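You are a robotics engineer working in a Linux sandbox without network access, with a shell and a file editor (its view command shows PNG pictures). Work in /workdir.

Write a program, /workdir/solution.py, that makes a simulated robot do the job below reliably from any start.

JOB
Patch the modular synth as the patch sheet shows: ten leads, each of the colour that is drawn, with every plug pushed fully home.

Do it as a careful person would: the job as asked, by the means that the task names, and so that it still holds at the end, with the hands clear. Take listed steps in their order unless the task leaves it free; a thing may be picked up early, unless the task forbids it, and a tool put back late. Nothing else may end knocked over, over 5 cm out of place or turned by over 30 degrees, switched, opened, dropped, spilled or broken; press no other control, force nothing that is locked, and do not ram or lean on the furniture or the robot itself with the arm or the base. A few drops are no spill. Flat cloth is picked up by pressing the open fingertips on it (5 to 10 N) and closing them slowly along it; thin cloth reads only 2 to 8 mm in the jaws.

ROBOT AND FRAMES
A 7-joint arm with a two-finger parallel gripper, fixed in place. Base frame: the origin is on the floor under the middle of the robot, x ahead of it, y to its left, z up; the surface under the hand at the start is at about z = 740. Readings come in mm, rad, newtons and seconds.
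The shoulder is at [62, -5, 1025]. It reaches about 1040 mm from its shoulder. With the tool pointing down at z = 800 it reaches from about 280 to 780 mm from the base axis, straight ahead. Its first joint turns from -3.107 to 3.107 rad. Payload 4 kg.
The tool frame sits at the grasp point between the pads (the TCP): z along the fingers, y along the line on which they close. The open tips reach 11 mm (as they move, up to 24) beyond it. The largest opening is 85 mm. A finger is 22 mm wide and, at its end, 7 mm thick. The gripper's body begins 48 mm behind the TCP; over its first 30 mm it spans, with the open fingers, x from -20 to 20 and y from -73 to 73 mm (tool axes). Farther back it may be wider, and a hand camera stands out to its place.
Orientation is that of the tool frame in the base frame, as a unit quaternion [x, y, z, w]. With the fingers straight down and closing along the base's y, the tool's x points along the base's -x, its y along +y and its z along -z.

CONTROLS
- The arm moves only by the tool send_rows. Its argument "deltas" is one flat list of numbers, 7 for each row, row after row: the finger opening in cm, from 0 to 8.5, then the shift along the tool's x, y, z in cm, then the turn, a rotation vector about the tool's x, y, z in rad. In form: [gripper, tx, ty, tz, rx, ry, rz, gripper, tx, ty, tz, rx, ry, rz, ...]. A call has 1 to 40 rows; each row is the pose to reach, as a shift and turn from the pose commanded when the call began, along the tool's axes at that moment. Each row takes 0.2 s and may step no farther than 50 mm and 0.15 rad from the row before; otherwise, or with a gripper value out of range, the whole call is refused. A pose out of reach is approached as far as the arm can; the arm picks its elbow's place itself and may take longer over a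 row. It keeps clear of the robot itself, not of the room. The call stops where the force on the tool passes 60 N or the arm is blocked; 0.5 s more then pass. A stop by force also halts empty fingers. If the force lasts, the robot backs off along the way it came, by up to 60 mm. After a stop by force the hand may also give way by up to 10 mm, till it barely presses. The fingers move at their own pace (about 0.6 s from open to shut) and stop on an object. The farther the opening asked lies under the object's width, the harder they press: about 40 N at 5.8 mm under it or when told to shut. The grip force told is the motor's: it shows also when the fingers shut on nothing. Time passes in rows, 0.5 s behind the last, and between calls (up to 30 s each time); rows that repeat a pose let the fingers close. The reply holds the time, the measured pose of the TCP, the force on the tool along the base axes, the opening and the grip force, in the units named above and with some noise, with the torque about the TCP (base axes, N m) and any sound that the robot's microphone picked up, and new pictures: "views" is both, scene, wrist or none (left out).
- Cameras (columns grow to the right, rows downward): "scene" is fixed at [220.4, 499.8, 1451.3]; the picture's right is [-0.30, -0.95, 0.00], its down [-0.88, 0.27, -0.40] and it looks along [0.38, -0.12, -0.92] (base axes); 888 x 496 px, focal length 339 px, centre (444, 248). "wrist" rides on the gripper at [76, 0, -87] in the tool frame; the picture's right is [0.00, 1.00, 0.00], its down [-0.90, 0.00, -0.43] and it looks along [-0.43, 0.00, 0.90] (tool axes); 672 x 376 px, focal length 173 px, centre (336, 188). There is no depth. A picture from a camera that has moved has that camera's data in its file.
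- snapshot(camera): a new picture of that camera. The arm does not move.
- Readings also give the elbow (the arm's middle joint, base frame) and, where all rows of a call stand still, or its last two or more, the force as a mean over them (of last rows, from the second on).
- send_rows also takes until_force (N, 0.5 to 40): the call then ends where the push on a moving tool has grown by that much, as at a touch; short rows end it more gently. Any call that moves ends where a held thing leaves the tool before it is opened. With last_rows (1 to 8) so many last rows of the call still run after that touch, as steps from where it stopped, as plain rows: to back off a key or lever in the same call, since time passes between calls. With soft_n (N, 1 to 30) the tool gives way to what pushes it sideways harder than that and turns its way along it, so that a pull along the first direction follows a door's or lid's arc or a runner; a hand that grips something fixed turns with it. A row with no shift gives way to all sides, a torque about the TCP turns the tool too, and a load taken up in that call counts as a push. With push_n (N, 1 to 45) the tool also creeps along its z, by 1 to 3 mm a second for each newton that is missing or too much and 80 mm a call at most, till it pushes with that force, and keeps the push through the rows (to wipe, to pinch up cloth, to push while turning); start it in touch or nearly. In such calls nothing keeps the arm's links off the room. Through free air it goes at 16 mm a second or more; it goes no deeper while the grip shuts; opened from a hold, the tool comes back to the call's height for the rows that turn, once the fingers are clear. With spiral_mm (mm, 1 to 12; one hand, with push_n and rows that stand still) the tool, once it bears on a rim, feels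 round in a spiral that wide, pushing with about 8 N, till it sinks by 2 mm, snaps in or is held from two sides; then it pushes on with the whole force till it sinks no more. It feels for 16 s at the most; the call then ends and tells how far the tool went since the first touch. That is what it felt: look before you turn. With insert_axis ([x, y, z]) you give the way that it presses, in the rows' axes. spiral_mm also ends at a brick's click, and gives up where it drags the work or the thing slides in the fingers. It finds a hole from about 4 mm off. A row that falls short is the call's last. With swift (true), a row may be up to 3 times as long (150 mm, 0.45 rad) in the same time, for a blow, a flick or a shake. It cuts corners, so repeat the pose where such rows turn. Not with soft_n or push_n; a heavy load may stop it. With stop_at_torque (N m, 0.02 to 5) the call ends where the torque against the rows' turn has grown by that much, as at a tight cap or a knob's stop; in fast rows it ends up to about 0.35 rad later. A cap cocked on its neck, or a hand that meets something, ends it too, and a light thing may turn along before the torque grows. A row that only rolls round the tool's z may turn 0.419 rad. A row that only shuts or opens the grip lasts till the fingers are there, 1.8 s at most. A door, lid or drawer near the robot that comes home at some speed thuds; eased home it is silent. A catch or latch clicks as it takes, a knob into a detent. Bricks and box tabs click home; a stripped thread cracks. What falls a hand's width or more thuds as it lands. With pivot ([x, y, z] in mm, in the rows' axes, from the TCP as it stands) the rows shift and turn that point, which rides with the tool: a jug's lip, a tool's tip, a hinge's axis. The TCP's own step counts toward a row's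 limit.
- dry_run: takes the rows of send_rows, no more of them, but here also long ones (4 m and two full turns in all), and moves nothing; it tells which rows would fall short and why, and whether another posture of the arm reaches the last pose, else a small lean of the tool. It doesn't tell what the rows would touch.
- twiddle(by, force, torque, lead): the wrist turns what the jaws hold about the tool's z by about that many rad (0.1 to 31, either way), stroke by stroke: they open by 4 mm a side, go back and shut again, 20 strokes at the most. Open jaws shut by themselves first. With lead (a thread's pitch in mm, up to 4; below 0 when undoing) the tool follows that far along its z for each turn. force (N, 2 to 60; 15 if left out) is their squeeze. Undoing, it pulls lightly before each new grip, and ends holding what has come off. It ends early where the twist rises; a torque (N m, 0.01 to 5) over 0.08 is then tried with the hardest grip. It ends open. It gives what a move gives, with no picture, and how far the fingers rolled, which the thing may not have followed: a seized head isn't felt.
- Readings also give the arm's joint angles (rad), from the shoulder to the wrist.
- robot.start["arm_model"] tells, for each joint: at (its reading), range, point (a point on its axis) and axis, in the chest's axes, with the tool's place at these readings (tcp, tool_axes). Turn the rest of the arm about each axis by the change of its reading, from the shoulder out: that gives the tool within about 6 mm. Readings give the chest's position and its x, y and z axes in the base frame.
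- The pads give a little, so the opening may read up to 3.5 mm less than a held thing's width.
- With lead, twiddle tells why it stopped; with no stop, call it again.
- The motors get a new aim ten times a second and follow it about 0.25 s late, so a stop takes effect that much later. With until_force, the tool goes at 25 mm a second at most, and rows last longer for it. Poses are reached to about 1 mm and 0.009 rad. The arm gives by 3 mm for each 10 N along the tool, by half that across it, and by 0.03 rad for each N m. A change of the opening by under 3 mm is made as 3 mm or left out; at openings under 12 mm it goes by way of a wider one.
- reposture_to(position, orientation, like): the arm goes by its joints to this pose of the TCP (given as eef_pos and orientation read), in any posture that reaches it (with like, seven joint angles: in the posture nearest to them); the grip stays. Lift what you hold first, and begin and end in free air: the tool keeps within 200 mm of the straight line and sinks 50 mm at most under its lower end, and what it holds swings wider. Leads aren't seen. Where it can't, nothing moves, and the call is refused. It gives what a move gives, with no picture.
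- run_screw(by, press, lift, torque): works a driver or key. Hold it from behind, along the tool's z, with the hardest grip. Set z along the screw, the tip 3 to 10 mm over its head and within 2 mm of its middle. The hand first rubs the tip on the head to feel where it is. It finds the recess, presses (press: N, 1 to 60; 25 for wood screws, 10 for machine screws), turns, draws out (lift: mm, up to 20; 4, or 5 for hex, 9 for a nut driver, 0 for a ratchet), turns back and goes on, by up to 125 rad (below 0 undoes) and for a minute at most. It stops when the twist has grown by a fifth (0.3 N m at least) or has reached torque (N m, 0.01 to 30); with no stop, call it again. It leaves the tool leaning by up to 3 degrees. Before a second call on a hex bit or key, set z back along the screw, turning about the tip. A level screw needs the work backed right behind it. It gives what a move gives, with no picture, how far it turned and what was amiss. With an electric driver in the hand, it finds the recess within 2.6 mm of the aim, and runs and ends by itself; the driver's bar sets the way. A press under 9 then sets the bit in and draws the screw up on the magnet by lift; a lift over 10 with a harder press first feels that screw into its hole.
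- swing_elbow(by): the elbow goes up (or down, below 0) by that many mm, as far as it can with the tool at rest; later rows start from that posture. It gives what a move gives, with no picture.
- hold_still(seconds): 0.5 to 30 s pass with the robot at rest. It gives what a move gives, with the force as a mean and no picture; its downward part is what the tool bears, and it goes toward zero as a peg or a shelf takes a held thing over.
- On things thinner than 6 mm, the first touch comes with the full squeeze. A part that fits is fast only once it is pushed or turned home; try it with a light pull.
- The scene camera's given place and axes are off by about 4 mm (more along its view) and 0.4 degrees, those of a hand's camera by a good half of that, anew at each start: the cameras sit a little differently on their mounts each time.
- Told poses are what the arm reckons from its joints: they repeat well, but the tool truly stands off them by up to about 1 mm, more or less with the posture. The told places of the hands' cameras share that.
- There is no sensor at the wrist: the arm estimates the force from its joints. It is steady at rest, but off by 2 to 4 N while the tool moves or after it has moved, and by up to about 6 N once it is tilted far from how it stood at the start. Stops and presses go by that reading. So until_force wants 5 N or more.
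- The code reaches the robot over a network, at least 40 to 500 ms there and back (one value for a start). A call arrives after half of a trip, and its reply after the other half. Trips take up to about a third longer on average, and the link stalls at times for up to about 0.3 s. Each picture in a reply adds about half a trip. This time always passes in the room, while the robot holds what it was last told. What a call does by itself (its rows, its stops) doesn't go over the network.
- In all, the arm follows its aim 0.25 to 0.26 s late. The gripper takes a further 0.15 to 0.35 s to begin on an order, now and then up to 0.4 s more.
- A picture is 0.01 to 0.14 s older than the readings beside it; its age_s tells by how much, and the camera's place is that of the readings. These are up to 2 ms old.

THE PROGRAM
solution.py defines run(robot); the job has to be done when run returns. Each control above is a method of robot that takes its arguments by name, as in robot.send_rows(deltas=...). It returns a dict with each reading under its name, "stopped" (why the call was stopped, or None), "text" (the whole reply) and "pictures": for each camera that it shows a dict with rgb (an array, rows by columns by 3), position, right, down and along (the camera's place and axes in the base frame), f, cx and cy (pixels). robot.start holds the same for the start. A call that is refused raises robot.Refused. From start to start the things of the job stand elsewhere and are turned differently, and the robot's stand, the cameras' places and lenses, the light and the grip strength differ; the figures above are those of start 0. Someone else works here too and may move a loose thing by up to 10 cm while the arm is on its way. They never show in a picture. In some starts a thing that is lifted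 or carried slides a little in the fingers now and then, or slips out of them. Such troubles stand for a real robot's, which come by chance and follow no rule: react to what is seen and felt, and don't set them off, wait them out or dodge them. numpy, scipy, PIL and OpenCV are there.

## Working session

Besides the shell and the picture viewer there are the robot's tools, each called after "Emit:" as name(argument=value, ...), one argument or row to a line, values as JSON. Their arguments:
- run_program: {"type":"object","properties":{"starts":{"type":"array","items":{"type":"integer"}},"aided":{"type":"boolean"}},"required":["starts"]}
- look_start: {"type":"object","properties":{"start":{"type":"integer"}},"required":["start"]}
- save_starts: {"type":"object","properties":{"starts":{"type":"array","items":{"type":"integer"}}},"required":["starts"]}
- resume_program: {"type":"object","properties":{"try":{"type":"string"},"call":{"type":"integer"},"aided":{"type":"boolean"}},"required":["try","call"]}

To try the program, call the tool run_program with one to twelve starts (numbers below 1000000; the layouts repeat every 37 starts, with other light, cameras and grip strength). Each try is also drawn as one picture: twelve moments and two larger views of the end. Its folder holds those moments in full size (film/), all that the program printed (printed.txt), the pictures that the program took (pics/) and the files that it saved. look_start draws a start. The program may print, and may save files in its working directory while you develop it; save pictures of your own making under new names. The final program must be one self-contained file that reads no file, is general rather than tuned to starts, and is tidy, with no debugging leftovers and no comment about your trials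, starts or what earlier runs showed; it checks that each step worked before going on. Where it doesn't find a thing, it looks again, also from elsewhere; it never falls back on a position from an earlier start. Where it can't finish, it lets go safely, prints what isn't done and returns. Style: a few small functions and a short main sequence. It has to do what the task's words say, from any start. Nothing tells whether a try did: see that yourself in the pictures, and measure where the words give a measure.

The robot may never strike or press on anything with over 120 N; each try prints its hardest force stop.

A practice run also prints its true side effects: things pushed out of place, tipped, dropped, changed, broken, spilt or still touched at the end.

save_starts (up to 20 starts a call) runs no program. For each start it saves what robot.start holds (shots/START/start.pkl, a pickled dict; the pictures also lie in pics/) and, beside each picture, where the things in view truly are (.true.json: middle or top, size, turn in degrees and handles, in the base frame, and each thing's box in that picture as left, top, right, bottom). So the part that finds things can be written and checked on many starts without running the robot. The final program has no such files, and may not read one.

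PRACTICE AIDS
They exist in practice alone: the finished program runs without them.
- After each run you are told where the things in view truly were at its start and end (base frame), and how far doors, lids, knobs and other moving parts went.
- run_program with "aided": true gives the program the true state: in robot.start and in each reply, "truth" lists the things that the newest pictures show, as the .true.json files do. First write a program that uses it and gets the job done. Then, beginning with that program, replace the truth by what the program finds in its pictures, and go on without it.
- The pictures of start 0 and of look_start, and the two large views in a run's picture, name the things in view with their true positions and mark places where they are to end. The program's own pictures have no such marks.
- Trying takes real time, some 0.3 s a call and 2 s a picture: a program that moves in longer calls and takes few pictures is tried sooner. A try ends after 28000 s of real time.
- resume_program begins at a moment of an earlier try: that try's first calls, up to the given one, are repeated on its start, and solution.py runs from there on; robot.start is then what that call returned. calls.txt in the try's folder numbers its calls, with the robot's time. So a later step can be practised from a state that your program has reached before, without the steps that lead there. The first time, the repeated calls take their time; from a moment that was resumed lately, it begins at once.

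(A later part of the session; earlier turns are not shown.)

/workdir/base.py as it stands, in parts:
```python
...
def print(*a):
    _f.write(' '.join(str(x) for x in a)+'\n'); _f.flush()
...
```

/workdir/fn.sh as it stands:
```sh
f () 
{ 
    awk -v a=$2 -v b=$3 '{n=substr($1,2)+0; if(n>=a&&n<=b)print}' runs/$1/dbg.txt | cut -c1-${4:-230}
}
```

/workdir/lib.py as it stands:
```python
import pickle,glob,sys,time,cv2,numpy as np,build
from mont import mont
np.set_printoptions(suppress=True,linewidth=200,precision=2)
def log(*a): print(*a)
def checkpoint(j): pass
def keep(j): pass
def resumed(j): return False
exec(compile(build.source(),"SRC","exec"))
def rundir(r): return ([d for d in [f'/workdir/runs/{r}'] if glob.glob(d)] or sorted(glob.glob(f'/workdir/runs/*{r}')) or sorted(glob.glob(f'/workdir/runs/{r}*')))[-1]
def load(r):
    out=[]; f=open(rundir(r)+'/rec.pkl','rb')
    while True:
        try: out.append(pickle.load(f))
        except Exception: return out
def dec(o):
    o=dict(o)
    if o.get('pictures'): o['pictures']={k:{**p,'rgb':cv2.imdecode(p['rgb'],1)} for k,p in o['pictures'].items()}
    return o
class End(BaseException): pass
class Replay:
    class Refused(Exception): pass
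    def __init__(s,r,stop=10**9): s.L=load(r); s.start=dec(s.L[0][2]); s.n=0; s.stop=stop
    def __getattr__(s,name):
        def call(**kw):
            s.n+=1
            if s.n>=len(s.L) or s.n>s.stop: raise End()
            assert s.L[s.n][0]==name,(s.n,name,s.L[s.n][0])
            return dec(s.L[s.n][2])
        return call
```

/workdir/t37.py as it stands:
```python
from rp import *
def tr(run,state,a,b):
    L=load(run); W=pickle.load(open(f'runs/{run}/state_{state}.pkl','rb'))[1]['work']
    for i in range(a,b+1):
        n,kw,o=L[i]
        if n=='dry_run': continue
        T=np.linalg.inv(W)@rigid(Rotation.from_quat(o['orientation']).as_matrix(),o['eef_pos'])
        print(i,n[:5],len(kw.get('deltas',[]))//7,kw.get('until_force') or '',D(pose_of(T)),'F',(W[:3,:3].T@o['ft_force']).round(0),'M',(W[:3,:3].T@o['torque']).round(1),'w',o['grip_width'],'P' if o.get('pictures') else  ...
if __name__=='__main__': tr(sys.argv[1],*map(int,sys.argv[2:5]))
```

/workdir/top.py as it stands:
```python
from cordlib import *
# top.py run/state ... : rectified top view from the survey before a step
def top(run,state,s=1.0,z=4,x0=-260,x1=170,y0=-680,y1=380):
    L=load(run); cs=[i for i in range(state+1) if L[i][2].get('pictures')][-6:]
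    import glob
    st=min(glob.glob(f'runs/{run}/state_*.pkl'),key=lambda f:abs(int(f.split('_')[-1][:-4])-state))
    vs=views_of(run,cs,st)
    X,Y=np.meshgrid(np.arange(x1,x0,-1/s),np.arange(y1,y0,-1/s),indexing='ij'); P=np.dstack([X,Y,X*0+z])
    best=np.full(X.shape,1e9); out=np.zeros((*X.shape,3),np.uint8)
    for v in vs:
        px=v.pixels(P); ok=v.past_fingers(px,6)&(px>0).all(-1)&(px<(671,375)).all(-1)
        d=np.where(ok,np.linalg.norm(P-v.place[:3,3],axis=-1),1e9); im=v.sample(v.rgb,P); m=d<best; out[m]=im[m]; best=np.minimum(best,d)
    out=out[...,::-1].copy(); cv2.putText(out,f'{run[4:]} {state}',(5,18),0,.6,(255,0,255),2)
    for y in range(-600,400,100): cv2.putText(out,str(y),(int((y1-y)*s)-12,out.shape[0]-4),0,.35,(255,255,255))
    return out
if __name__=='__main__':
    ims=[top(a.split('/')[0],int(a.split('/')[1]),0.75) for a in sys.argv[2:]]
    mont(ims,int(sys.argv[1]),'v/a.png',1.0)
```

```bash
cd /workdir; . ./fn.sh; f 025_start97 193 264 260; python3 t37.py 025_start97 233 233 256; python3 - <<'E'
from rp import *
L=load('025_start97')
for i in (242,243,244,245):
    n,kw,o=L[i]; print(i,n,{k:(np.round(v,3) if k=='deltas' else v) for k,v in kw.items()}); print(o['text'][:900]); print()
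E
```

```text
[193 372s 312r] fit [-0.08  0.11  0.   -0.  ] 92 0.13
[193 372s 314r] loose blue [-104.6  -151.59    6.97   -0.26    0.61] [-113.47 -184.55    6.87   -0.26    0.57] [-142.28  178.84    7.5    -0.04    0.53] [-154.65  162.08    8.09   -0.55    0.51] [-173.54  175.94    6.95   -0.37    0.35] [-203.88  185.81    6.6
[193 372s 314r] STEP blue (2, 2) [ 1.32  0.6   0.05  1.32  0.03  1.09 -0.46]
[193 372s 316r] loose blue [-104.6  -151.59    6.97   -0.26    0.61] [-113.47 -184.55    6.87   -0.26    0.57] [-142.28  178.84    7.5    -0.04    0.53] [-154.65  162.08    8.09   -0.55    0.51] [-173.54  175.94    6.95   -0.37    0.35] [-203.88  185.81    6.6
[197 385s 329r] swing 127 [ 0.73  0.95 -0.74  1.33  0.48  1.24  2.28]
[202 394s 335r] close [-142.28  178.84    7.5    -0.04    0.01    0.53] 3 [-153.4   161.58    7.65   -0.51   -0.1     0.71] [-141.86  178.76    6.78   -0.04    0.02    0.71] [-141.83  178.72    6.66   -0.04    0.01    0.71]
[203 394s 336r] grasp [170.   12.1] 0 5 
[205 400s 338r] lowered True [0.23 0.19 5.57] [-1.07 -0.16  2.5 ]
[208 406s 342r] TROUBLE the fingers closed to 0.0 mm, not on one plug
[209 407s 342r] swing 69 [ 0.9   0.86 -0.38  1.33  0.19  1.17  2.49]
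[233 443s 374r] fit [ 0.04  0.07  0.   -0.  ] 195 0.11
[233 443s 376r] loose blue [-104.76 -151.68    7.28   -0.26    0.57] [-113.58 -184.53    7.43   -0.26    0.56] [-155.    161.06    8.93   -0.57    0.51] [-145.25  176.62    7.65   -0.12    0.49] [-200.46  180.17   15.69    2.53    0.35]
[233 443s 376r] STEP blue (2, 2) [ 0.27  0.99  0.55  0.63 -0.56  1.51  0.88]
[233 443s 379r] loose blue [-104.76 -151.68    7.28   -0.26    0.57] [-113.58 -184.53    7.43   -0.26    0.56] [-155.    161.06    8.93   -0.57    0.51] [-145.25  176.62    7.65   -0.12    0.49] [-200.46  180.17   15.69    2.53    0.35]
[238 465s 406r] close [-155.    161.06    8.93   -0.57   -0.32    0.51] 1 [-144.35  176.42    6.25   -0.1     0.13    0.75] [-153.81  160.34    5.18   -0.52    0.02    0.75] [-154.44  160.85    9.31   -0.52    0.33    0.75]
[240 465s 412r] grasp [20.  0.] 0 6 
[243 474s 415r] lowered False [0.2  0.08 0.56] [-0.67 -0.6   1.4 ]
[244 476s 416r] HEARD thud
[245 478s 417r] recentre [ 0.17 -3.4  -6.14]
[246 478s 418r] lane -360
[250 493s 424r] lowered False [-0.67 -0.17  2.08] [-0.38 -0.62  1.8 ]
[264 514s 439r] fit [-0.1   0.17  0.   -0.  ] 89 0.13
[264 514s 439r] STEP yellow (0, 2) [ 1.03  0.67 -0.49  1.3   0.41  1.15 -0.73]
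[264 514s 440r] loose yellow [  77.56 -408.54    6.28   -0.19    0.61] [-96.33  58.36   6.66   0.01   0.53] [-96.05  24.32   6.85   0.01   0.52] [-216.52 -385.61    6.69   -2.97    0.5 ]
233 send_ 7  [ -71. -420.  213.   -0.    0.    8.] F [-1.  0.  0.] M [ 0.  -0.2 -0.2] w 21.9 P  
235 send_ 12  [-188. -190.  259.  -12.    0.   16.] F [-0. -1.  0.] M [ 0.1 -0.  -0.1] w 21.9   
236 send_ 12  [-202.   61.  260.  -25.    0.   26.] F [-0. -1.  0.] M [0.1 0.  0. ] w 21.9   
237 send_ 12  [-210.  196.   89.  -33.   -0.   30.] F [ 0. -1. -0.] M [-0. -0.  0.] w 21.9 P  
238 send_ 1  [-210.  196.   89.  -33.   -0.   30.] F [-0. -1. -0.] M [ 0. -0.  0.] w 21.9   
241 send_ 12  [-183.  177.  131.  -13.    1.    4.] F [-2. -1.  1.] M [ 0.1 -0.2 -0. ] w 21.9   
242 send_ 4  [-178.  175.   41.  -10.    0.    0.] F [-1. -1.  1.] M [ 0.3 -0.1 -0.1] w 21.9   
243 send_ 6 6 [-178.  174.   27.  -10.    0.    0.] F [-1. -1.  1.] M [ 0.2 -0.1  0. ] w 21.9   
244 send_ 2  [-166.  168.   96.  -10.   -1.    4.] F [0. 1. 4.] M [-0.1  0.2 -0.1] w 3.9  thud stopped in row 1: the force on the tool passed its limit at 
245 send_ 4  [-180.  172.   90.  -10.   -0.   -0.] F [ 0. -1. -0.] M [ 0.2  0.  -0.1] w 0.0   
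247 send_ 12  [-130.   55.  365.    5.   -0.   10.] F [-0. -0. -0.] M [-0.  -0.  -0.1] w 0.0   
248 send_ 12  [-153. -300.  367.  -33.   -0.   24.] F [ 0. -1.  0.] M [ 0.   0.  -0.1] w 0.0   
249 send_ 12  [  43. -373.  117.   18.   -0.   22.] F [ 0. -1.  2.] M [ 0.1  0.1 -0.1] w 0.0   
250 send_ 9 6 [  42. -372.   96.   18.   -0.   22.] F [-0. -1.  2.] M [-0.  0. -0.] w 0.0   
251 send_ 1  [  42. -372.   96.   18.   -0.   22.] F [-0. -1.  2.] M [ 0.1  0.  -0. ] w 21.9   
252 send_ 3  [  31. -375.  152.   18.   -0.   22.] F [-1. -1.  0.] M [ 0.2 -0.1 -0. ] w 21.9   
254 send_ 6  [ -70. -420.  218.   -0.   -0.    8.] F [-1. -1.  0.] M [ 0.1 -0.1 -0. ] w 21.9 P  
256 send_ 8  [-110. -260.  217.    0.   -0.    8.] F [-1. -1. -0.] M [ 0.2 -0.1 -0.2] w 21.9 P  
242 send_rows {'deltas': array([ 2.2 ,  0.51,  0.2 ,  0.04,  0.  , -0.08, -0.06,  2.2 ,  0.25,  0.2 ,  3.44,  0.  , -0.08, -0.06,  2.2 ,  0.04,  0.2 ,  6.18,  0.  , -0.08, -0.06,  2.2 , -0.16,  0.2 ,  8.93,  0.  , -0.08,
       -0.06]), 'views': 'none'}
clock: 472.2
eef_pos: [230.8, 431.4, 780.2]
orientation: [0.946, 0.324, 0.0, -0.003]
ft_force: [0.1, -1.5, 1.0]
torque: [0.24, 0.14, -0.12]
grip_width: 21.9
gripper_force: 0.2
joint angles: [0.925, 0.764, -0.407, 1.778, 0.442, 0.688, -0.916]
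elbow: [238.9, 226.9, 1330.1]
joints allow a turn about the tool's z of: [3.491, -4.538]
chest position: [-0.0, -0.0, 1024.7]
chest axes: [[1.0, 0.0, 0.0], [0.0, 1.0, 0.0], [0.0, 0.0, 1.0]]

243 send_rows {'deltas': array([2.2 , 0.  , 0.  , 0.23, 0.  , 0.  , 0.  , 2.2 , 0.  , 0.  , 0.47, 0.  , 0.  , 0.  , 2.2 , 0.  , 0.  , 0.7 , 0.  , 0.  , 0.  , 2.2 , 0.  , 0.  , 0.93, 0.  , 0.  , 0.  , 2.2 , 0.  , 0.  , 1.17,
       0.  , 0.  , 0.  , 2.2 , 0.  , 0.  , 1.4 , 0.  , 0.  , 0.  ]), 'views': 'none', 'until_force': 6}
clock: 474.3
eef_pos: [231.4, 430.9, 766.8]
orientation: [0.946, 0.324, 0.0, -0.002]
ft_force: [0.0, -0.9, 1.4]
torque: [0.17, 0.1, 0.05]
grip_width: 21.9
gripper_force: 0.1
joint angles: [0.934, 0.787, -0.389, 1.785, 0.454, 0.653, -0.925]
elbow: [241.0, 235.2, 1323.1]
joints allow a turn about the tool's z of: [3.491, -4.538]
chest position: [-0.0, -0.0, 1024.7]
chest axes: [[1.0, 0.0, 0.0], [0.0, 1.0, 0.0], [0.0, 0.0, 1.0]]

244 send_rows {'deltas': array([0., 0., 0., 0., 0., 0., 0., 0., 0., 0., 0., 0., 0., 0.]), 'views': 'none'}
clock: 475.9
eef_pos: [243.8, 435.6, 835.4]
orientation: [0.945, 0.325, 0.039, -0.006]
ft_force: [-0.4, 0.7, 3.7]
mean force: [-0.8, -1.78, 4.05]
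torque: [-0.17, 0.08, -0.06]
grip_width: 3.9
gripper_force: 0.0
joint angles: [0.935, 0.644, -0.403, 1.772, 0.436, 0.756, -0.913]
elbow: [214.1, 198.0, 1363.0]
joints allow a turn about the tool's z of: [3.491, -4.538]
chest position: [-0.0, 0.2, 1024.7]
chest axes: [[1.0, 0.0, 0.0], [0.0, 1.0, -0.0001], [0.0, 0.0001, 1.0]]
heard: thud
stops so far: 1, the hardest at 190 N
stopped in row 1: the force on the tool passed its limit at 190 N (the readings are from after the stop); the commanded pose is now the measured one

245 send_rows {'deltas': array([ 0.  , -0.85, -0.23,  2.7 ,  0.01, -0.04, -0.  ,  0.  , -1.71, -0.46,  5.39,  0.01, -0.08, -0.  ,  0.  , -1.5 , -0.42,  2.65,  0.01, -0.08, -0.  ,  0.  , -1.28, -0.38, -0.09,  0.01, -0.08,
       -0.  ]), 'views': 'none'}
clock: 477.8
eef_pos: [231.5, 427.3, 829.1]
orientation: [0.945, 0.327, -0.002, 0.003]
ft_force: [0.9, -0.8, -0.2]
torque: [0.14, 0.16, -0.14]
grip_width: 0.0
gripper_force: 30.7
joint angles: [0.902, 0.675, -0.44, 1.745, 0.379, 0.813, -0.857]
elbow: [226.9, 201.0, 1355.1]
joints allow a turn about the tool's z of: [3.491, -4.538]
chest position: [-0.0, -0.0, 1024.7]
chest axes: [[1.0, 0.0, 0.0], [0.0, 1.0, 0.0], [0.0, 0.0, 1.0]]
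stops so far: 1, the hardest at 190 N
```

```bash
cd /workdir; ls runs | wc -l; du -sh runs; df -h . | tail -1; cat > stops.py <<'E'
from rp import *
import re,glob,os
from multiprocessing import Pool
def one(run):
    out=[]
    try: L=load(run)
    except Exception as e: return [f'{run} ERR {e}']
    for i,(n,kw,o) in enumerate(L):
        s=o.get('stopped')
        if s and 'as much as was asked' not in s:
            d=np.reshape(kw.get('deltas',[0]*7),(-1,7))
            out.append(f"{run} {i} {n} rows {len(d)} open {d[0,0]} move {np.abs(d[:,1:]).max():.1f} {kw.get('until_force')} {o.get('heard')} {str(s)[:90]}")
    return out
if __name__=='__main__':
    runs=[os.path.basename(os.path.dirname(p)) for p in sorted(glob.glob('runs/*/rec.pkl'))]
    for o in Pool(4).imap(one,runs):
        for l in o: print(l)
E
timeout 550 python3 stops.py | cut -c1-200 | head -80
```

```text
112
19G	runs
/dev/vda        252G   20G   62G  25% /
011_start0 7 send_rows rows 5 open 0.0 move 0.0 None None stopped in row 5: it sank and bears again, or is held from two sides; the commanded pose i
013_start3 110 send_rows rows 17 open 0.0 move 19.6 None None stopped in row 17: the force on the tool passed its limit at 64 N (the readings are from a
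013_start3 128 send_rows rows 22 open 0.0 move 15.4 None None stopped in row 22: the force on the tool passed its limit at 73 N (the readings are from a
015_start3 211 send_rows rows 5 open 2.2 move 5.7 None None stopped in row 5: the arm was blocked (forearm on something outside); the commanded pose i
015_start3 229 send_rows rows 22 open 2.2 move 63.4 None None stopped in row 22: the arm was blocked; the commanded pose is now the measured one
015_start3 232 send_rows rows 10 open 2.2 move 27.4 None None stopped in row 3: the arm was blocked; the commanded pose is now the measured one
016_start3 187 send_rows rows 3 open 2.2 move 3.0 None None stopped in row 3: the arm was blocked (forearm on something outside); the commanded pose i
016_start3 207 send_rows rows 3 open 2.2 move 3.1 None None stopped in row 3: the arm was blocked (forearm on something outside); the commanded pose i
017_start0 387 send_rows rows 3 open 2.2 move 2.5 None None stopped in row 3: the arm was blocked (forearm on something outside); the commanded pose i
018_start12 353 send_rows rows 2 open 0.0 move 0.0 None None stopped in row 2: the held thing left the tool; the commanded pose is now the measured one
018_start12 442 swing_elbow rows 1 open 0 move 0.0 None None the arm was blocked; the commanded pose is now the measured one
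018_start12 443 send_rows rows 6 open 2.2 move 14.4 None None stopped in row 3: the arm was blocked (forearm on something outside); the commanded pose i
018_start12 444 swing_elbow rows 1 open 0 move 0.0 None None the arm was blocked (forearm on something outside); the commanded pose is now the measured
019_start1 717 send_rows rows 5 open 0.0 move 6.6 None None stopped in row 1: the held thing left the tool; the commanded pose is now the measured one
020_start6 985 send_rows rows 1 open 0.0 move 2.4 9 None stopped in row 1: the held thing left the tool; the commanded pose is now the measured one
021_start15 368 send_rows rows 10 open 0.0 move 1.0 9 None stopped in row 8: the held thing left the tool; the commanded pose is now the measured one
021_start5 1177 send_rows rows 12 open 0.0 move 6.2 9 thud stopped in row 6: the held thing left the tool; the commanded pose is now the measured one
022_start21 13 send_rows rows 12 open 2.2 move 12.0 None None stopped in row 7: the arm was blocked (arm near the robot's body); the commanded pose is n
024_start14 1416 send_rows rows 1 open 0.0 move 2.4 9 None stopped in row 1: the held thing left the tool; the commanded pose is now the measured one
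024_start21 13 send_rows rows 10 open 2.2 move 12.0 None None stopped in row 6: the arm was blocked (arm near the robot's body); the commanded pose is n
024_start21 415 send_rows rows 7 open 2.2 move 13.0 None None stopped in row 4: the arm was blocked (arm near the robot's body); the commanded pose is n
024_start271 397 send_rows rows 6 open 2.2 move 2.5 None None stopped in row 5: the arm was blocked (forearm on something outside); the commanded pose i
024_start42 1045 send_rows rows 3 open 0.0 move 6.2 9 None stopped in row 2: the held thing left the tool; the commanded pose is now the measured one
024_start43 602 send_rows rows 1 open 0.0 move 2.3 9 None stopped in row 1: the held thing left the tool; the commanded pose is now the measured one
024_start43 1176 send_rows rows 12 open 0.0 move 8.7 9 None stopped in row 11: the held thing left the tool; the commanded pose is now the measured on
025_start92 503 send_rows rows 12 open 2.2 move 17.5 None None stopped in row 9: the arm was blocked (forearm on something outside); the commanded pose i
025_start92 674 send_rows rows 1 open 0.0 move 2.2 9 None stopped in row 1: the held thing left the tool; the commanded pose is now the measured one
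025_start97 244 send_rows rows 2 open 0.0 move 0.0 None thud stopped in row 1: the force on the tool passed its limit at 190 N (the readings are from a
```

```bash
cd /workdir; cat show.py | head -30; python3 show.py 025_start97 2 1.5 237w 202w 200w 199w
```

```text
from lib import *
# show.py run cols scale items(12w,13s,...) ; item may be run/12w
L={}; ims=[]
for it in sys.argv[4:]:
    r=sys.argv[1]
    if '/' in it: r,it=it.split('/')
    if r not in L: L[r]=load(r)
    it,*crop=it.split(':')
    pics=dec(L[r][int(it[:-1])][2]).get('pictures') or {}
    k='wrist' if it[-1]=='w' else 'scene'
    if k not in pics: continue
    im=pics[k]['rgb'][...,::-1].copy()
    if crop:
        c=list(map(int,crop[0].split(','))); im=cv2.resize(im[c[1]:c[3],c[0]:c[2]],None,fx=672/(c[2]-c[0]),fy=672/(c[2]-c[0]),interpolation=cv2.INTER_CUBIC)
    cv2.putText(im,r[4:]+' '+it,(5,18),0,.6,(255,0,255),2); ims.append(im)
mont(ims,int(sys.argv[2]),'v/a.png',float(sys.argv[3]))
```

View /workdir/v/a.png

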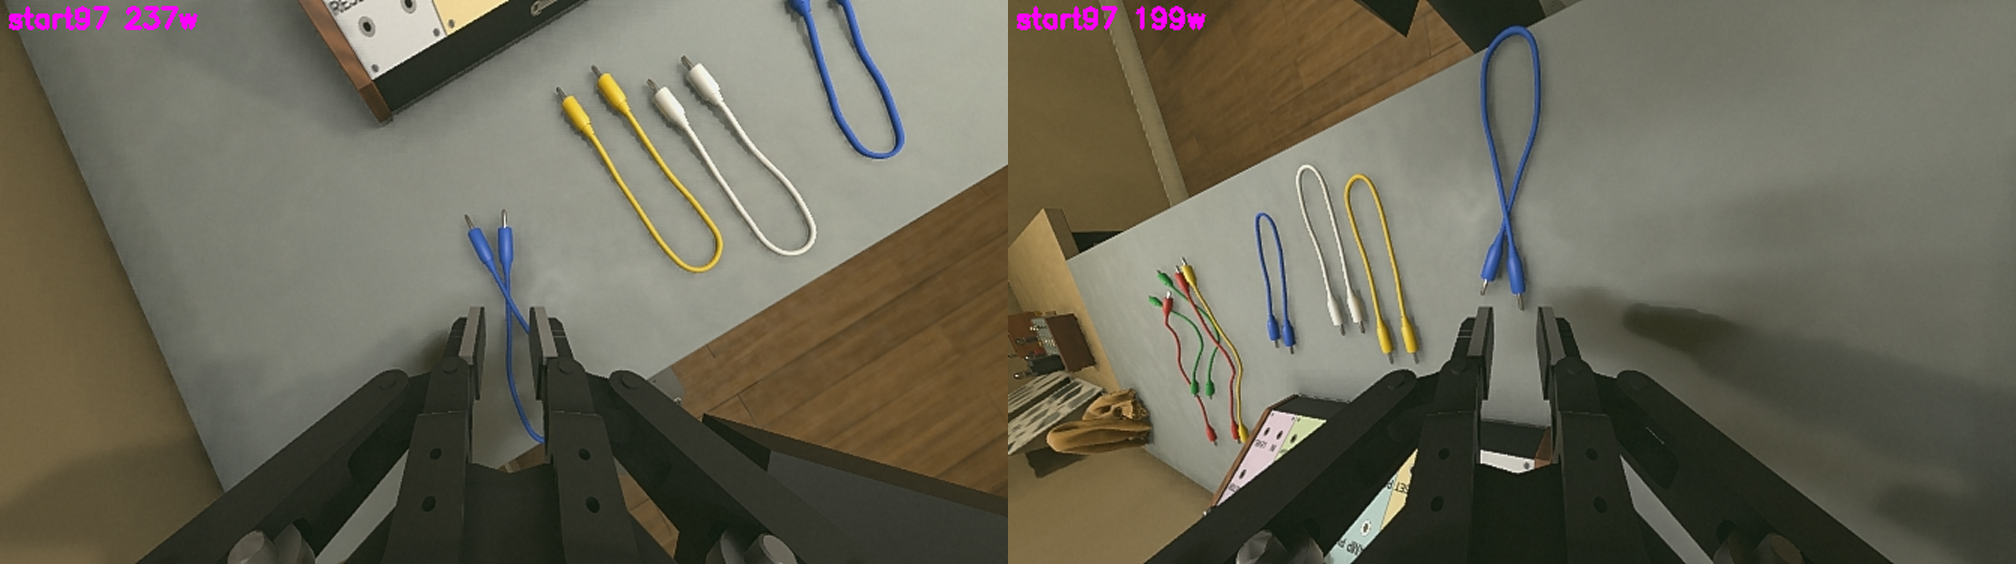

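```bash
cd /workdir; cp solution.py sol_v8_dev.py; cat > solution.py <<'E'
def run(robot):
    def show(tag, r): print(tag, r["clock"], r["eef_pos"], r["ft_force"], r["grip_width"], r["gripper_force"], r.get("heard"), r["stopped"])
    show("start", robot.start)
    robot.snapshot(camera="wrist")
    show("close", robot.send_rows(deltas=[0,0,0,0,0,0,0]*2, views="both"))
E
python3 top.py 2 025_start97/233 025_start97/264
```

```text
(no output)
```

Emit:
resume_program(
  try="025_start97",
  call=243,
)

```text
start 97: the program ran to its end; ended at 477 s after 2 calls; force stops 0; side effects: patch blue b is still touched; patch blue is still touched; picture: runs/026_start97/film.png
truly, at the start (base frame, mm): yellow patch lead middle [325.0, 335.0, 743.0]; yellow patch plug middle [374.0, 416.0, 745.0], turned 139.0 degrees; yellow patch plug middle [399.0, 393.0, 745.0], turned 139.0 degrees; blue patch lead middle [456.0, 204.0, 743.0]; blue patch plug middle [524.0, 268.0, 745.0], turned 123.0 degrees; blue patch plug middle [543.0, 240.0, 745.0], turned 123.0 degrees; yellow patch lead middle [127.0, 440.0, 743.0]; yellow patch plug middle [160.0, 528.0, 745.0], turned 148.0 degrees; yellow patch plug middle [180.0, 517.0, 745.0], turned 156.0 degrees; red patch lead middle [440.0, 752.0, 743.0]; red patch plug middle [348.0, 737.0, 745.0], turned 108.0 degrees; red patch plug middle [358.0, 705.0, 745.0], turned 108.0 degrees; green patch lead middle [395.0, 228.0, 743.0]; green patch plug middle [455.0, 301.0, 745.0], turned 130.0 degrees; green patch plug middle [477.0, 275.0, 745.0], turned 130.0 degrees; green patch lead middle [269.0, 376.0, 743.0]
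truly, at the end (base frame, mm): yellow patch lead middle [325.0, 335.0, 743.0]; yellow patch plug middle [374.0, 416.0, 745.0], turned 139.0 degrees; yellow patch plug middle [399.0, 393.0, 745.0], turned 139.0 degrees; blue patch lead middle [456.0, 204.0, 743.0]; blue patch plug middle [524.0, 268.0, 745.0], turned 123.0 degrees; blue patch plug middle [543.0, 240.0, 745.0], turned 123.0 degrees; yellow patch lead middle [708.0, 148.0, 743.0]; yellow patch plug middle [837.0, 231.0, 746.0], turned 128.0 degrees; yellow patch plug middle [618.0, 24.0, 746.0], turned -36.0 degrees; red patch lead middle [882.0, 24.0, 744.0]; red patch plug middle [978.0, 139.0, 746.0], turned -40.0 degrees; red patch plug middle [746.0, -36.0, 747.0], turned 114.0 degrees; green patch lead middle [716.0, 72.0, 743.0]; green patch plug middle [839.0, 115.0, 746.0], turned 106.0 degrees; green patch plug middle [700.0, -54.0, 746.0], turned 4.0 degrees; green patch lead middle [781.0, 26.0, 743.0]
start 474.3 [231.3, 430.9, 766.9] [0.0, -0.9, 1.4] 21.9 0.1 None None
close 476.8 [231.0, 431.5, 769.2] [-0.7, -1.7, 5.9] 2.4 37.6 None None
```

View /workdir/v/a.png

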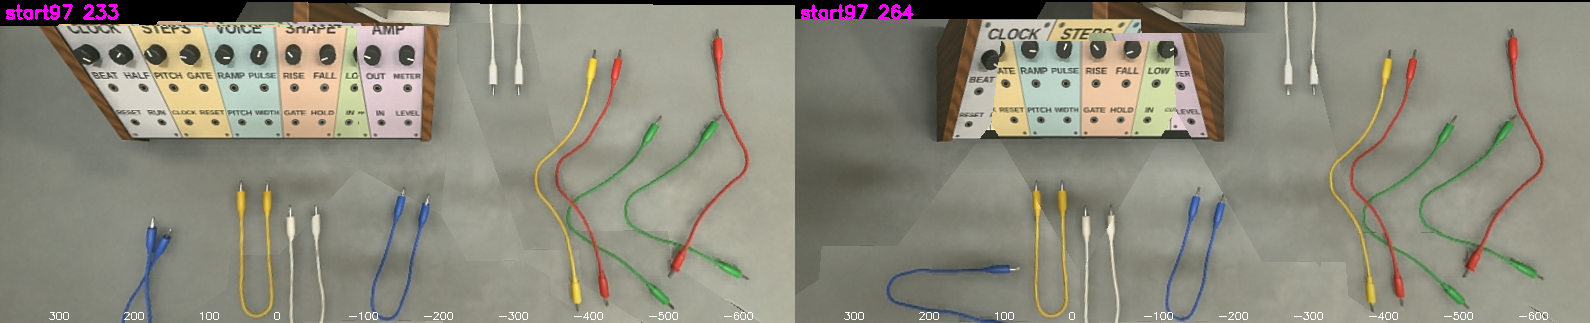

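```bash
cd /workdir; cat > solution.py <<'E'
def run(robot):
    def show(tag, r): print(tag, r["clock"], r["eef_pos"], r["ft_force"], r["grip_width"], r["gripper_force"], r.get("heard"), r["stopped"])
    for k in range(12):
        r = robot.send_rows(deltas=[0,0,0,0,0,0,0]*2, views="wrist" if k==0 else "none"); show("close", r)
        if r["stopped"]: break
        robot.send_rows(deltas=[2.2,0,0,0,0,0,0], views="none")
E
```

```text
(no output)
```

Emit:
resume_program(
  try="025_start97",
  call=243,
)

```text
start 97: the program ran to its end; ended at 476 s after 1 calls; force stops 1, the hardest at 190 N; side effects: none; picture: runs/027_start97/film.png
truly, at the start (base frame, mm): yellow patch lead middle [325.0, 335.0, 743.0]; yellow patch plug middle [374.0, 416.0, 745.0], turned 139.0 degrees; yellow patch plug middle [399.0, 393.0, 745.0], turned 139.0 degrees; blue patch lead middle [456.0, 204.0, 743.0]; blue patch plug middle [524.0, 268.0, 745.0], turned 123.0 degrees; blue patch plug middle [543.0, 240.0, 745.0], turned 123.0 degrees; yellow patch lead middle [127.0, 440.0, 743.0]; yellow patch plug middle [160.0, 528.0, 745.0], turned 148.0 degrees; yellow patch plug middle [180.0, 517.0, 745.0], turned 156.0 degrees; red patch lead middle [440.0, 752.0, 743.0]; red patch plug middle [348.0, 737.0, 745.0], turned 108.0 degrees; red patch plug middle [358.0, 705.0, 745.0], turned 108.0 degrees; green patch lead middle [395.0, 228.0, 743.0]; green patch plug middle [455.0, 301.0, 745.0], turned 130.0 degrees; green patch plug middle [477.0, 275.0, 745.0], turned 130.0 degrees; green patch lead middle [269.0, 376.0, 743.0]
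truly, at the end (base frame, mm): yellow patch lead middle [325.0, 335.0, 743.0]; yellow patch plug middle [374.0, 416.0, 745.0], turned 139.0 degrees; yellow patch plug middle [399.0, 393.0, 745.0], turned 139.0 degrees; blue patch lead middle [456.0, 204.0, 743.0]; blue patch plug middle [524.0, 268.0, 745.0], turned 123.0 degrees; blue patch plug middle [543.0, 240.0, 745.0], turned 123.0 degrees; yellow patch lead middle [708.0, 148.0, 743.0]; yellow patch plug middle [837.0, 231.0, 746.0], turned 128.0 degrees; yellow patch plug middle [618.0, 24.0, 746.0], turned -36.0 degrees; red patch lead middle [882.0, 24.0, 744.0]; red patch plug middle [978.0, 139.0, 746.0], turned -40.0 degrees; red patch plug middle [746.0, -36.0, 747.0], turned 114.0 degrees; green patch lead middle [716.0, 72.0, 743.0]; green patch plug middle [839.0, 115.0, 746.0], turned 106.0 degrees; green patch plug middle [700.0, -54.0, 746.0], turned 4.0 degrees; green patch lead middle [781.0, 26.0, 743.0]
close 475.9 [243.7, 435.6, 835.3] [-0.4, 0.7, 3.7] 3.9 0.1 thud stopped in row 1: the force on the tool passed its limit at 190 N (the readings are from after the stop); the commanded pose is now the measured one
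```

```bash
cd /workdir; cat > exp.py <<'E'
import numpy as np
def run(robot):
    rng=np.random.default_rng(SEED); at=np.zeros(3); out=[]
    for k in range(30):
        p=np.array([rng.uniform(-1.0,1.0),rng.uniform(-.2,.2),DZ])
        robot.send_rows(deltas=[2.2,0,0,-1.2,0,0,0, 2.2,*(p-at-(0,0,1.2)),0,0,0, 2.2,*(p-at),0,0,0], views="none"); at=p
        for o in STAGES: r = robot.send_rows(deltas=[o,0,0,0,0,0,0]*(1 if o else 2), views="none")
        out.append(f'{r["eef_pos"][2]-740:.1f}/{r["ft_force"][2]:.0f}/{r["grip_width"]}')
        if r["stopped"]: out.append(r["stopped"][:70]); break
        robot.send_rows(deltas=[2.2,0,0,0,0,0,0], views="none")
    robot.snapshot(camera="wrist")
    print(*out)
E
(echo "SEED,DZ,STAGES=1,0.0,[0]"; cat exp.py) > solution.py
```

```text
(no output)
```

Emit:
resume_program(
  try="025_start97",
  call=243,
)

```text
start 97: the program ran to its end; ended at 621 s after 91 calls; force stops 0; side effects: none; picture: runs/028_start97/film.png
truly, at the start (base frame, mm): yellow patch lead middle [325.0, 335.0, 743.0]; yellow patch plug middle [374.0, 416.0, 745.0], turned 139.0 degrees; yellow patch plug middle [399.0, 393.0, 745.0], turned 139.0 degrees; blue patch lead middle [456.0, 204.0, 743.0]; blue patch plug middle [524.0, 268.0, 745.0], turned 123.0 degrees; blue patch plug middle [543.0, 240.0, 745.0], turned 123.0 degrees; yellow patch lead middle [127.0, 440.0, 743.0]; yellow patch plug middle [160.0, 528.0, 745.0], turned 148.0 degrees; yellow patch plug middle [180.0, 517.0, 745.0], turned 156.0 degrees; red patch lead middle [440.0, 752.0, 743.0]; red patch plug middle [348.0, 737.0, 745.0], turned 108.0 degrees; red patch plug middle [358.0, 705.0, 745.0], turned 108.0 degrees; green patch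 lead middle [395.0, 228.0, 743.0]; green patch plug middle [455.0, 301.0, 745.0], turned 130.0 degrees; green patch plug middle [477.0, 275.0, 745.0], turned 130.0 degrees; green patch lead middle [269.0, 376.0, 743.0]
truly, at the end (base frame, mm): yellow patch lead middle [325.0, 335.0, 743.0]; yellow patch plug middle [374.0, 416.0, 745.0], turned 139.0 degrees; yellow patch plug middle [399.0, 393.0, 745.0], turned 139.0 degrees; blue patch lead middle [456.0, 204.0, 743.0]; blue patch plug middle [524.0, 268.0, 745.0], turned 123.0 degrees; blue patch plug middle [543.0, 240.0, 745.0], turned 123.0 degrees; yellow patch lead middle [708.0, 148.0, 743.0]; yellow patch plug middle [837.0, 231.0, 746.0], turned 128.0 degrees; yellow patch plug middle [618.0, 24.0, 746.0], turned -36.0 degrees; red patch lead middle [882.0, 24.0, 744.0]; red patch plug middle [978.0, 139.0, 746.0], turned -40.0 degrees; red patch plug middle [746.0, -36.0, 747.0], turned 114.0 degrees; green patch lead middle [716.0, 72.0, 743.0]; green patch plug middle [839.0, 115.0, 746.0], turned 106.0 degrees; green patch plug middle [700.0, -54.0, 746.0], turned 4.0 degrees; green patch lead middle [781.0, 26.0, 743.0]
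29.4/5/2.7 26.9/1/2.7 27.2/2/2.7 27.1/3/2.4 27.1/2/2.7 27.3/3/2.7 26.7/1/2.7 26.9/2/2.7 26.9/1/2.7 27.1/2/2.7 26.7/2/3.3 26.9/2/2.7 27.5/3/2.7 27.6/4/2.7 27.2/1/2.7 26.9/2/2.7 26.9/2/2.7 26.7/1/2.7 27.1/1/2.4 27.0/1/2.4 26.9/2/2.7 26.9/2/2.7 26.4/2/2.7 26.9/1/2.7 26.8/1/2.7 27.0/2/2.7 27.0/2/2.4 26.9/0/2.7 26.9/2/2.7 27.3/3/2.7
```

```bash
cd /workdir; (echo "SEED,DZ,STAGES=1,0.22,[0]"; cat exp.py) > solution.py
```

```text
(no output)
```

Emit:
resume_program(
  try="025_start97",
  call=243,
)

```text
start 97: the program ran to its end; ended at 478 s after 3 calls; force stops 1, the hardest at 60 N; side effects: patch blue a is still touched; patch blue is still touched; picture: runs/029_start97/film.png
truly, at the start (base frame, mm): yellow patch lead middle [325.0, 335.0, 743.0]; yellow patch plug middle [374.0, 416.0, 745.0], turned 139.0 degrees; yellow patch plug middle [399.0, 393.0, 745.0], turned 139.0 degrees; blue patch lead middle [456.0, 204.0, 743.0]; blue patch plug middle [524.0, 268.0, 745.0], turned 123.0 degrees; blue patch plug middle [543.0, 240.0, 745.0], turned 123.0 degrees; yellow patch lead middle [127.0, 440.0, 743.0]; yellow patch plug middle [160.0, 528.0, 745.0], turned 148.0 degrees; yellow patch plug middle [180.0, 517.0, 745.0], turned 156.0 degrees; red patch lead middle [440.0, 752.0, 743.0]; red patch plug middle [348.0, 737.0, 745.0], turned 108.0 degrees; red patch plug middle [358.0, 705.0, 745.0], turned 108.0 degrees; green patch lead middle [395.0, 228.0, 743.0]; green patch plug middle [455.0, 301.0, 745.0], turned 130.0 degrees; green patch plug middle [477.0, 275.0, 745.0], turned 130.0 degrees; green patch lead middle [269.0, 376.0, 743.0]
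truly, at the end (base frame, mm): yellow patch lead middle [325.0, 335.0, 743.0]; yellow patch plug middle [374.0, 416.0, 745.0], turned 139.0 degrees; yellow patch plug middle [399.0, 393.0, 745.0], turned 139.0 degrees; blue patch lead middle [456.0, 204.0, 743.0]; blue patch plug middle [524.0, 268.0, 745.0], turned 123.0 degrees; blue patch plug middle [543.0, 240.0, 745.0], turned 123.0 degrees; yellow patch lead middle [708.0, 148.0, 743.0]; yellow patch plug middle [837.0, 231.0, 746.0], turned 128.0 degrees; yellow patch plug middle [618.0, 24.0, 746.0], turned -36.0 degrees; red patch lead middle [882.0, 24.0, 744.0]; red patch plug middle [978.0, 139.0, 746.0], turned -40.0 degrees; red patch plug middle [746.0, -36.0, 747.0], turned 114.0 degrees; green patch lead middle [716.0, 72.0, 743.0]; green patch plug middle [839.0, 115.0, 746.0], turned 106.0 degrees; green patch plug middle [700.0, -54.0, 746.0], turned 4.0 degrees; green patch lead middle [781.0, 26.0, 743.0]
29.8/3/5.7 stopped in row 1: the force on the tool passed its limit at 60 N (the
```

```bash
cd /workdir; cat > closes.py <<'E'
from rp import *
import re,glob,os
from multiprocessing import Pool
def one(run):
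    out=[]; L=load(run); prev=None
    for i,(n,kw,o) in enumerate(L):
        if n=='send_rows':
            d=np.reshape(kw['deltas'],(-1,7))
            if len(d)==2 and np.abs(d).max()<1e-6 and prev[1].get('until_force')==6:
                out.append((run,i,round(o['eef_pos'][2]-prev[2]['eef_pos'][2],1),round(o['ft_force'][2]-prev[2]['ft_force'][2],1),o['grip_width']))
        if n!='dry_run': prev=(n,kw,o)
    return out
if __name__=='__main__':
    runs=[os.path.basename(os.path.dirname(p)) for p in sorted(glob.glob('runs/02[245]*/rec.pkl'))]
    A=[x for o in Pool(4).imap(one,runs) for x in o]; pickle.dump(A,open('closes.pkl','wb'))
    print(len(A)); w=np.array([a[4] for a in A]); z=np.array([a[2] for a in A])
    for lo,hi in ((0,1.2),(1.2,3.5),(3.5,5),(5,7),(7,9.5),(9.5,12.2),(12.2,30)):
        m=(w>=lo)&(w<hi); print(lo,hi,m.sum(),'lift>1',(z[m]>1).sum(),'>2',(z[m]>2).sum())
    print([a for a in A if a[2]>1.5])
E
python3 closes.py
```

```text
1107
0 1.2 22 lift>1 4 >2 4
1.2 3.5 37 lift>1 2 >2 0
3.5 5 5 lift>1 1 >2 1
5 7 14 lift>1 0 >2 0
7 9.5 1 lift>1 0 >2 0
9.5 12.2 1017 lift>1 4 >2 0
12.2 30 11 lift>1 0 >2 0
[('024_start271', 76, 2.5, 2.6, 0.0), ('024_start271', 1381, 3.1, 7.0, 0.0), ('024_start84', 1130, 2.5, 4.1, 0.0), ('025_start97', 206, 4.0, 5.4, 0.0), ('025_start97', 244, 68.6, 2.3, 3.9)]
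```

```bash
cd /workdir; (echo "SEED,DZ,STAGES=1,0.22,[1.2,0.8,0.5,0.15]"; sed 's/range(30)/range(4)/' exp.py) > solution.py
```

```text
(no output)
```

Emit:
resume_program(
  try="025_start97",
  call=243,
)

```text
start 97: the program ran to its end; ended at 521 s after 24 calls; force stops 1, the hardest at 60 N; side effects: patch blue b is still touched; patch blue is still touched; picture: runs/030_start97/film.png
truly, at the start (base frame, mm): yellow patch lead middle [325.0, 335.0, 743.0]; yellow patch plug middle [374.0, 416.0, 745.0], turned 139.0 degrees; yellow patch plug middle [399.0, 393.0, 745.0], turned 139.0 degrees; blue patch lead middle [456.0, 204.0, 743.0]; blue patch plug middle [524.0, 268.0, 745.0], turned 123.0 degrees; blue patch plug middle [543.0, 240.0, 745.0], turned 123.0 degrees; yellow patch lead middle [127.0, 440.0, 743.0]; yellow patch plug middle [160.0, 528.0, 745.0], turned 148.0 degrees; yellow patch plug middle [180.0, 517.0, 745.0], turned 156.0 degrees; red patch lead middle [440.0, 752.0, 743.0]; red patch plug middle [348.0, 737.0, 745.0], turned 108.0 degrees; red patch plug middle [358.0, 705.0, 745.0], turned 108.0 degrees; green patch lead middle [395.0, 228.0, 743.0]; green patch plug middle [455.0, 301.0, 745.0], turned 130.0 degrees; green patch plug middle [477.0, 275.0, 745.0], turned 130.0 degrees; green patch lead middle [269.0, 376.0, 743.0]
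truly, at the end (base frame, mm): yellow patch lead middle [325.0, 335.0, 743.0]; yellow patch plug middle [374.0, 416.0, 745.0], turned 139.0 degrees; yellow patch plug middle [399.0, 393.0, 745.0], turned 139.0 degrees; blue patch lead middle [456.0, 204.0, 743.0]; blue patch plug middle [524.0, 268.0, 745.0], turned 123.0 degrees; blue patch plug middle [543.0, 240.0, 745.0], turned 123.0 degrees; yellow patch lead middle [708.0, 148.0, 743.0]; yellow patch plug middle [837.0, 231.0, 746.0], turned 128.0 degrees; yellow patch plug middle [618.0, 24.0, 746.0], turned -36.0 degrees; red patch lead middle [882.0, 24.0, 744.0]; red patch plug middle [978.0, 139.0, 746.0], turned -40.0 degrees; red patch plug middle [746.0, -36.0, 747.0], turned 114.0 degrees; green patch lead middle [716.0, 72.0, 743.0]; green patch plug middle [839.0, 115.0, 746.0], turned 106.0 degrees; green patch plug middle [700.0, -54.0, 746.0], turned 4.0 degrees; green patch lead middle [781.0, 26.0, 743.0]
25.0/2/5.7 25.0/2/3.3 24.7/1/3.6 26.0/2/2.7 stopped in row 1: the force on the tool passed its limit at 60 N (the
```

```bash
cd /workdir; . ./fn.sh; f 025_start83 729 1000 250 | grep -v -E "swing|fit \["; python3 top.py 2 025_start83/729 025_start83/760 025_start83/798 025_start83/902 025_start83/1022 025_start83/1150
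```

```text
[729 1726s 1598r] STEP white (0, 7) [ 0.13  0.82 -0.28  0.93  0.15  1.28  0.42]
[729 1726s 1604r] loose white [ 129.06 -293.43    6.26    3.03    0.93] [ 133.81 -260.86    8.22    3.12    0.9 ] [-41.51 112.42   5.13  -0.85   0.33] [ 40.23 258.32  16.69   1.18   0.33] [-72.88 140.33  36.16   2.1    0.3 ]
[734 1740s 1613r] close [ 133.81 -260.86    8.22    3.12   -0.27    0.9 ] 2 [ 133.14 -261.11    8.82    2.99   -0.03    0.88] [ 133.22 -261.1     8.83    2.98   -0.03    0.88]
[735 1740s 1615r] grasp [-160.     23.74] 0 2 
[737 1745s 1616r] lowered False [1.45 0.31 1.38] [-1.23 -1.87 -0.8 ]
[739 1750s 1620r] regrasp [-24.9   -0.    13.84] 6.0
[744 1772s 1654r] lowered False [ 1.05 -0.36  0.88] [-0.77 -0.37  0.  ]
[760 1799s 1672r] STEP white (0, 7) [ 1.48  0.85  0.25  0.86 -0.12  1.32 -0.53]
[760 1799s 1675r] loose white [  33.98 -337.55    7.51   -1.41    0.88] [ -80.65 -250.42    7.75   -1.66    0.81] [  42.08 -204.83    4.68    1.31    0.45] [ -31.67 -190.14    4.58    0.48    0.45] [ -70.43 -212.44    5.63   -2.6     0.44] [  29.   -
[770 1826s 1691r] close [ -80.65 -250.42    7.75   -1.66    0.15    0.81] 3 [ -80.77 -249.82    8.05   -1.66   -0.      0.87] [ -80.76 -249.76    8.1    -1.66   -0.02    0.87]
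[771 1826s 1694r] grasp [ 0. 48.] 0 0 
[773 1831s 1695r] lowered False [-0.42  0.27 -0.26] [-0.07  3.25  0.7 ]
[776 1838s 1702r] held [ 1.4   1.27 -0.04] 0.63 10.8
[781 1854s 1724r] poke [ 0.  -0.4] [-0.51 -0.23  6.22] 5.8 False 10.8
[782 1858s 1732r] HEARD snap
[782 1858s 1732r] push [-0.28 -0.28 15.95] 21.1 snap 10.8
[798 1890s 1757r] STEP white (1, 5) [ 0.13  0.82 -0.26  0.93  0.14  1.28  0.43]
[798 1890s 1757r] end [-55.72  -6.27 139.24]
[798 1890s 1762r] loose white [ -35.51 -135.58    9.5    -1.89    0.81] [-42.19 112.95   5.97  -0.85   0.32]
[798 1890s 1763r] TROUBLE no way to take the lead
[821 1925s 1792r] STEP white (1, 5) [ 1.29  0.87 -0.26  0.84  0.3   1.35 -0.73]
[821 1925s 1792r] end [ 4.27 34.07 46.87]
[821 1925s 1797r] loose white [ -35.57 -136.37    8.78   -1.88    0.86] [-56.47 107.94  47.83   0.14   0.39] [-50.93 115.55  31.67  -0.97   0.34] [-37.29 107.06  17.67  -2.93   0.33] [-143.02  177.38   39.98    2.09    0.32]
[821 1925s 1797r] TROUBLE no way to take the lead
[844 1965s 1832r] STEP white (1, 5) [ 0.12  0.83 -0.29  0.93  0.16  1.28  0.42]
[844 1965s 1832r] end [ 3.76 35.97 47.11]
[844 1965s 1836r] loose white [ -35.83 -136.8     8.79   -1.88    0.84] [-66.53 108.11  46.05   0.32   0.32] [-55.95 106.07  47.88   2.09   0.32] [-131.53  191.     52.56    1.6     0.32] [-44.86  94.49  53.44  -1.04   0.3 ]
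[844 1965s 1836r] TROUBLE no way to take the lead
[867 2001s 1859r] STEP white (1, 5) [ 1.28  0.87 -0.27  0.84  0.3   1.35 -0.74]
[867 2001s 1859r] end [-65.17 102.9  107.  ]
[867 2001s 1862r] loose white [ -35.54 -135.75    9.88   -1.89    0.81] [ -27.25 -100.64    6.46    1.4     0.37] [-44.29 109.19  15.52  -0.93   0.33] [-99.34 130.06  23.94   2.78   0.3 ]
[874 2021s 1873r] stretch [-33.18  75.58  86.     2.87  -0.6    0.  ] [-29.66  75.67  81.51   2.98  -0.7 ] 0.66
[875 2021s 1874r] grasp [180.   -28.26] 103 0 
[877 2028s 1886r] lowered False [ 0.49 -0.55  1.39] [1.83 0.46 3.2 ]
[879 2032s 1894r] short stopped in row 2: the force on the tool changed by [-31.84  75.09 102.38  -0.16  -0.     0.21] [-43.49  77.87 166.29  -0.16   0.     0.21] [ 1.12  0.59 -2.7 ]
[879 2032s 1894r] TROUBLE the hand was held up on its way
[902 2101s 1937r] STEP white (1, 5) [ 0.12  0.83 -0.3   0.92  0.16  1.28  0.42]
[902 2101s 1937r] end [-70.85 115.71 110.05]
[902 2101s 1939r] loose white [ -35.59 -136.21    9.33   -1.89    0.86] [-52.19 125.4   11.42   1.96   0.37] [-41.82  90.68  57.53  -0.96   0.36] [-44.5  101.59  35.58  -1.01   0.33] [-201.23 -525.33   18.08    1.06    0.32] [-29.17   5.75  12.07   4
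[911 2126s 1952r] stretch [-34.86  77.19  87.07   2.79  -0.61   0.  ] [-40.33  79.48  90.     2.7   -0.63] 0.79
[912 2126s 1953r] grasp [-180.    -36.24] 47 7 
[914 2133s 1960r] lowered False [ 2.05 -0.32  1.73] [-0.66  1.05  1.4 ]
[916 2136s 1968r] short stopped in row 2: the force on the tool changed by [-38.36  79.13 111.48  -0.44   0.    -0.  ] [-40.55  79.58 174.85  -0.44   0.     0.  ] [ 1.28 -0.11 -1.3 ]
[916 2136s 1968r] TROUBLE the hand was held up on its way
[939 2203s 2009r] STEP white (1, 5) [ 0.16  0.82 -0.19  0.93  0.07  1.28  0.46]
[939 2203s 2009r] end [-27.13  16.53 145.42]
[939 2203s 2011r] loose white [ -35.27 -136.19    8.2    -1.88    0.87] [-45.73 100.07  44.57   2.07   0.31]
[939 2203s 2011r] TROUBLE no way to take the lead
[962 2238s 2033r] STEP white (1, 5) [ 1.31  0.86 -0.18  0.85  0.23  1.34 -0.7 ]
[962 2238s 2033r] end [-19.2   25.21 141.69]
[962 2238s 2035r] loose white [ -35.72 -136.52    8.96   -1.9     0.87] [-44.81 114.05  29.18   6.13   0.37]
[962 2238s 2035r] TROUBLE no way to take the lead
[985 2271s 2070r] STEP white (1, 5) [ 0.17  0.82 -0.18  0.93  0.07  1.28  0.47]
[985 2271s 2070r] end [-67.77 114.78 110.38]
[985 2271s 2077r] loose white [ -35.58 -136.47    8.59   -1.88    0.86] [-45.34 115.35  30.03   6.11   0.38] [-36.99  94.52  47.13  -0.97   0.34] [-34.89 109.97   4.64  -1.03   0.33] [-55.26 141.56   5.52   2.2    0.3 ]
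[993 2297s 2092r] stretch [-41.62  79.42  93.04   2.57  -0.51   0.  ] [-41.8   81.34  92.38   2.52  -0.62] 0.83
[994 2297s 2093r] grasp [180.   -23.43] 52 3 
[996 2304s 2101r] lowered False [0.05 0.64 0.85] [0.55 0.72 2.5 ]
[999 2311s 2113r] TROUBLE the fingers closed to 0.4 mm, not on one plug
```

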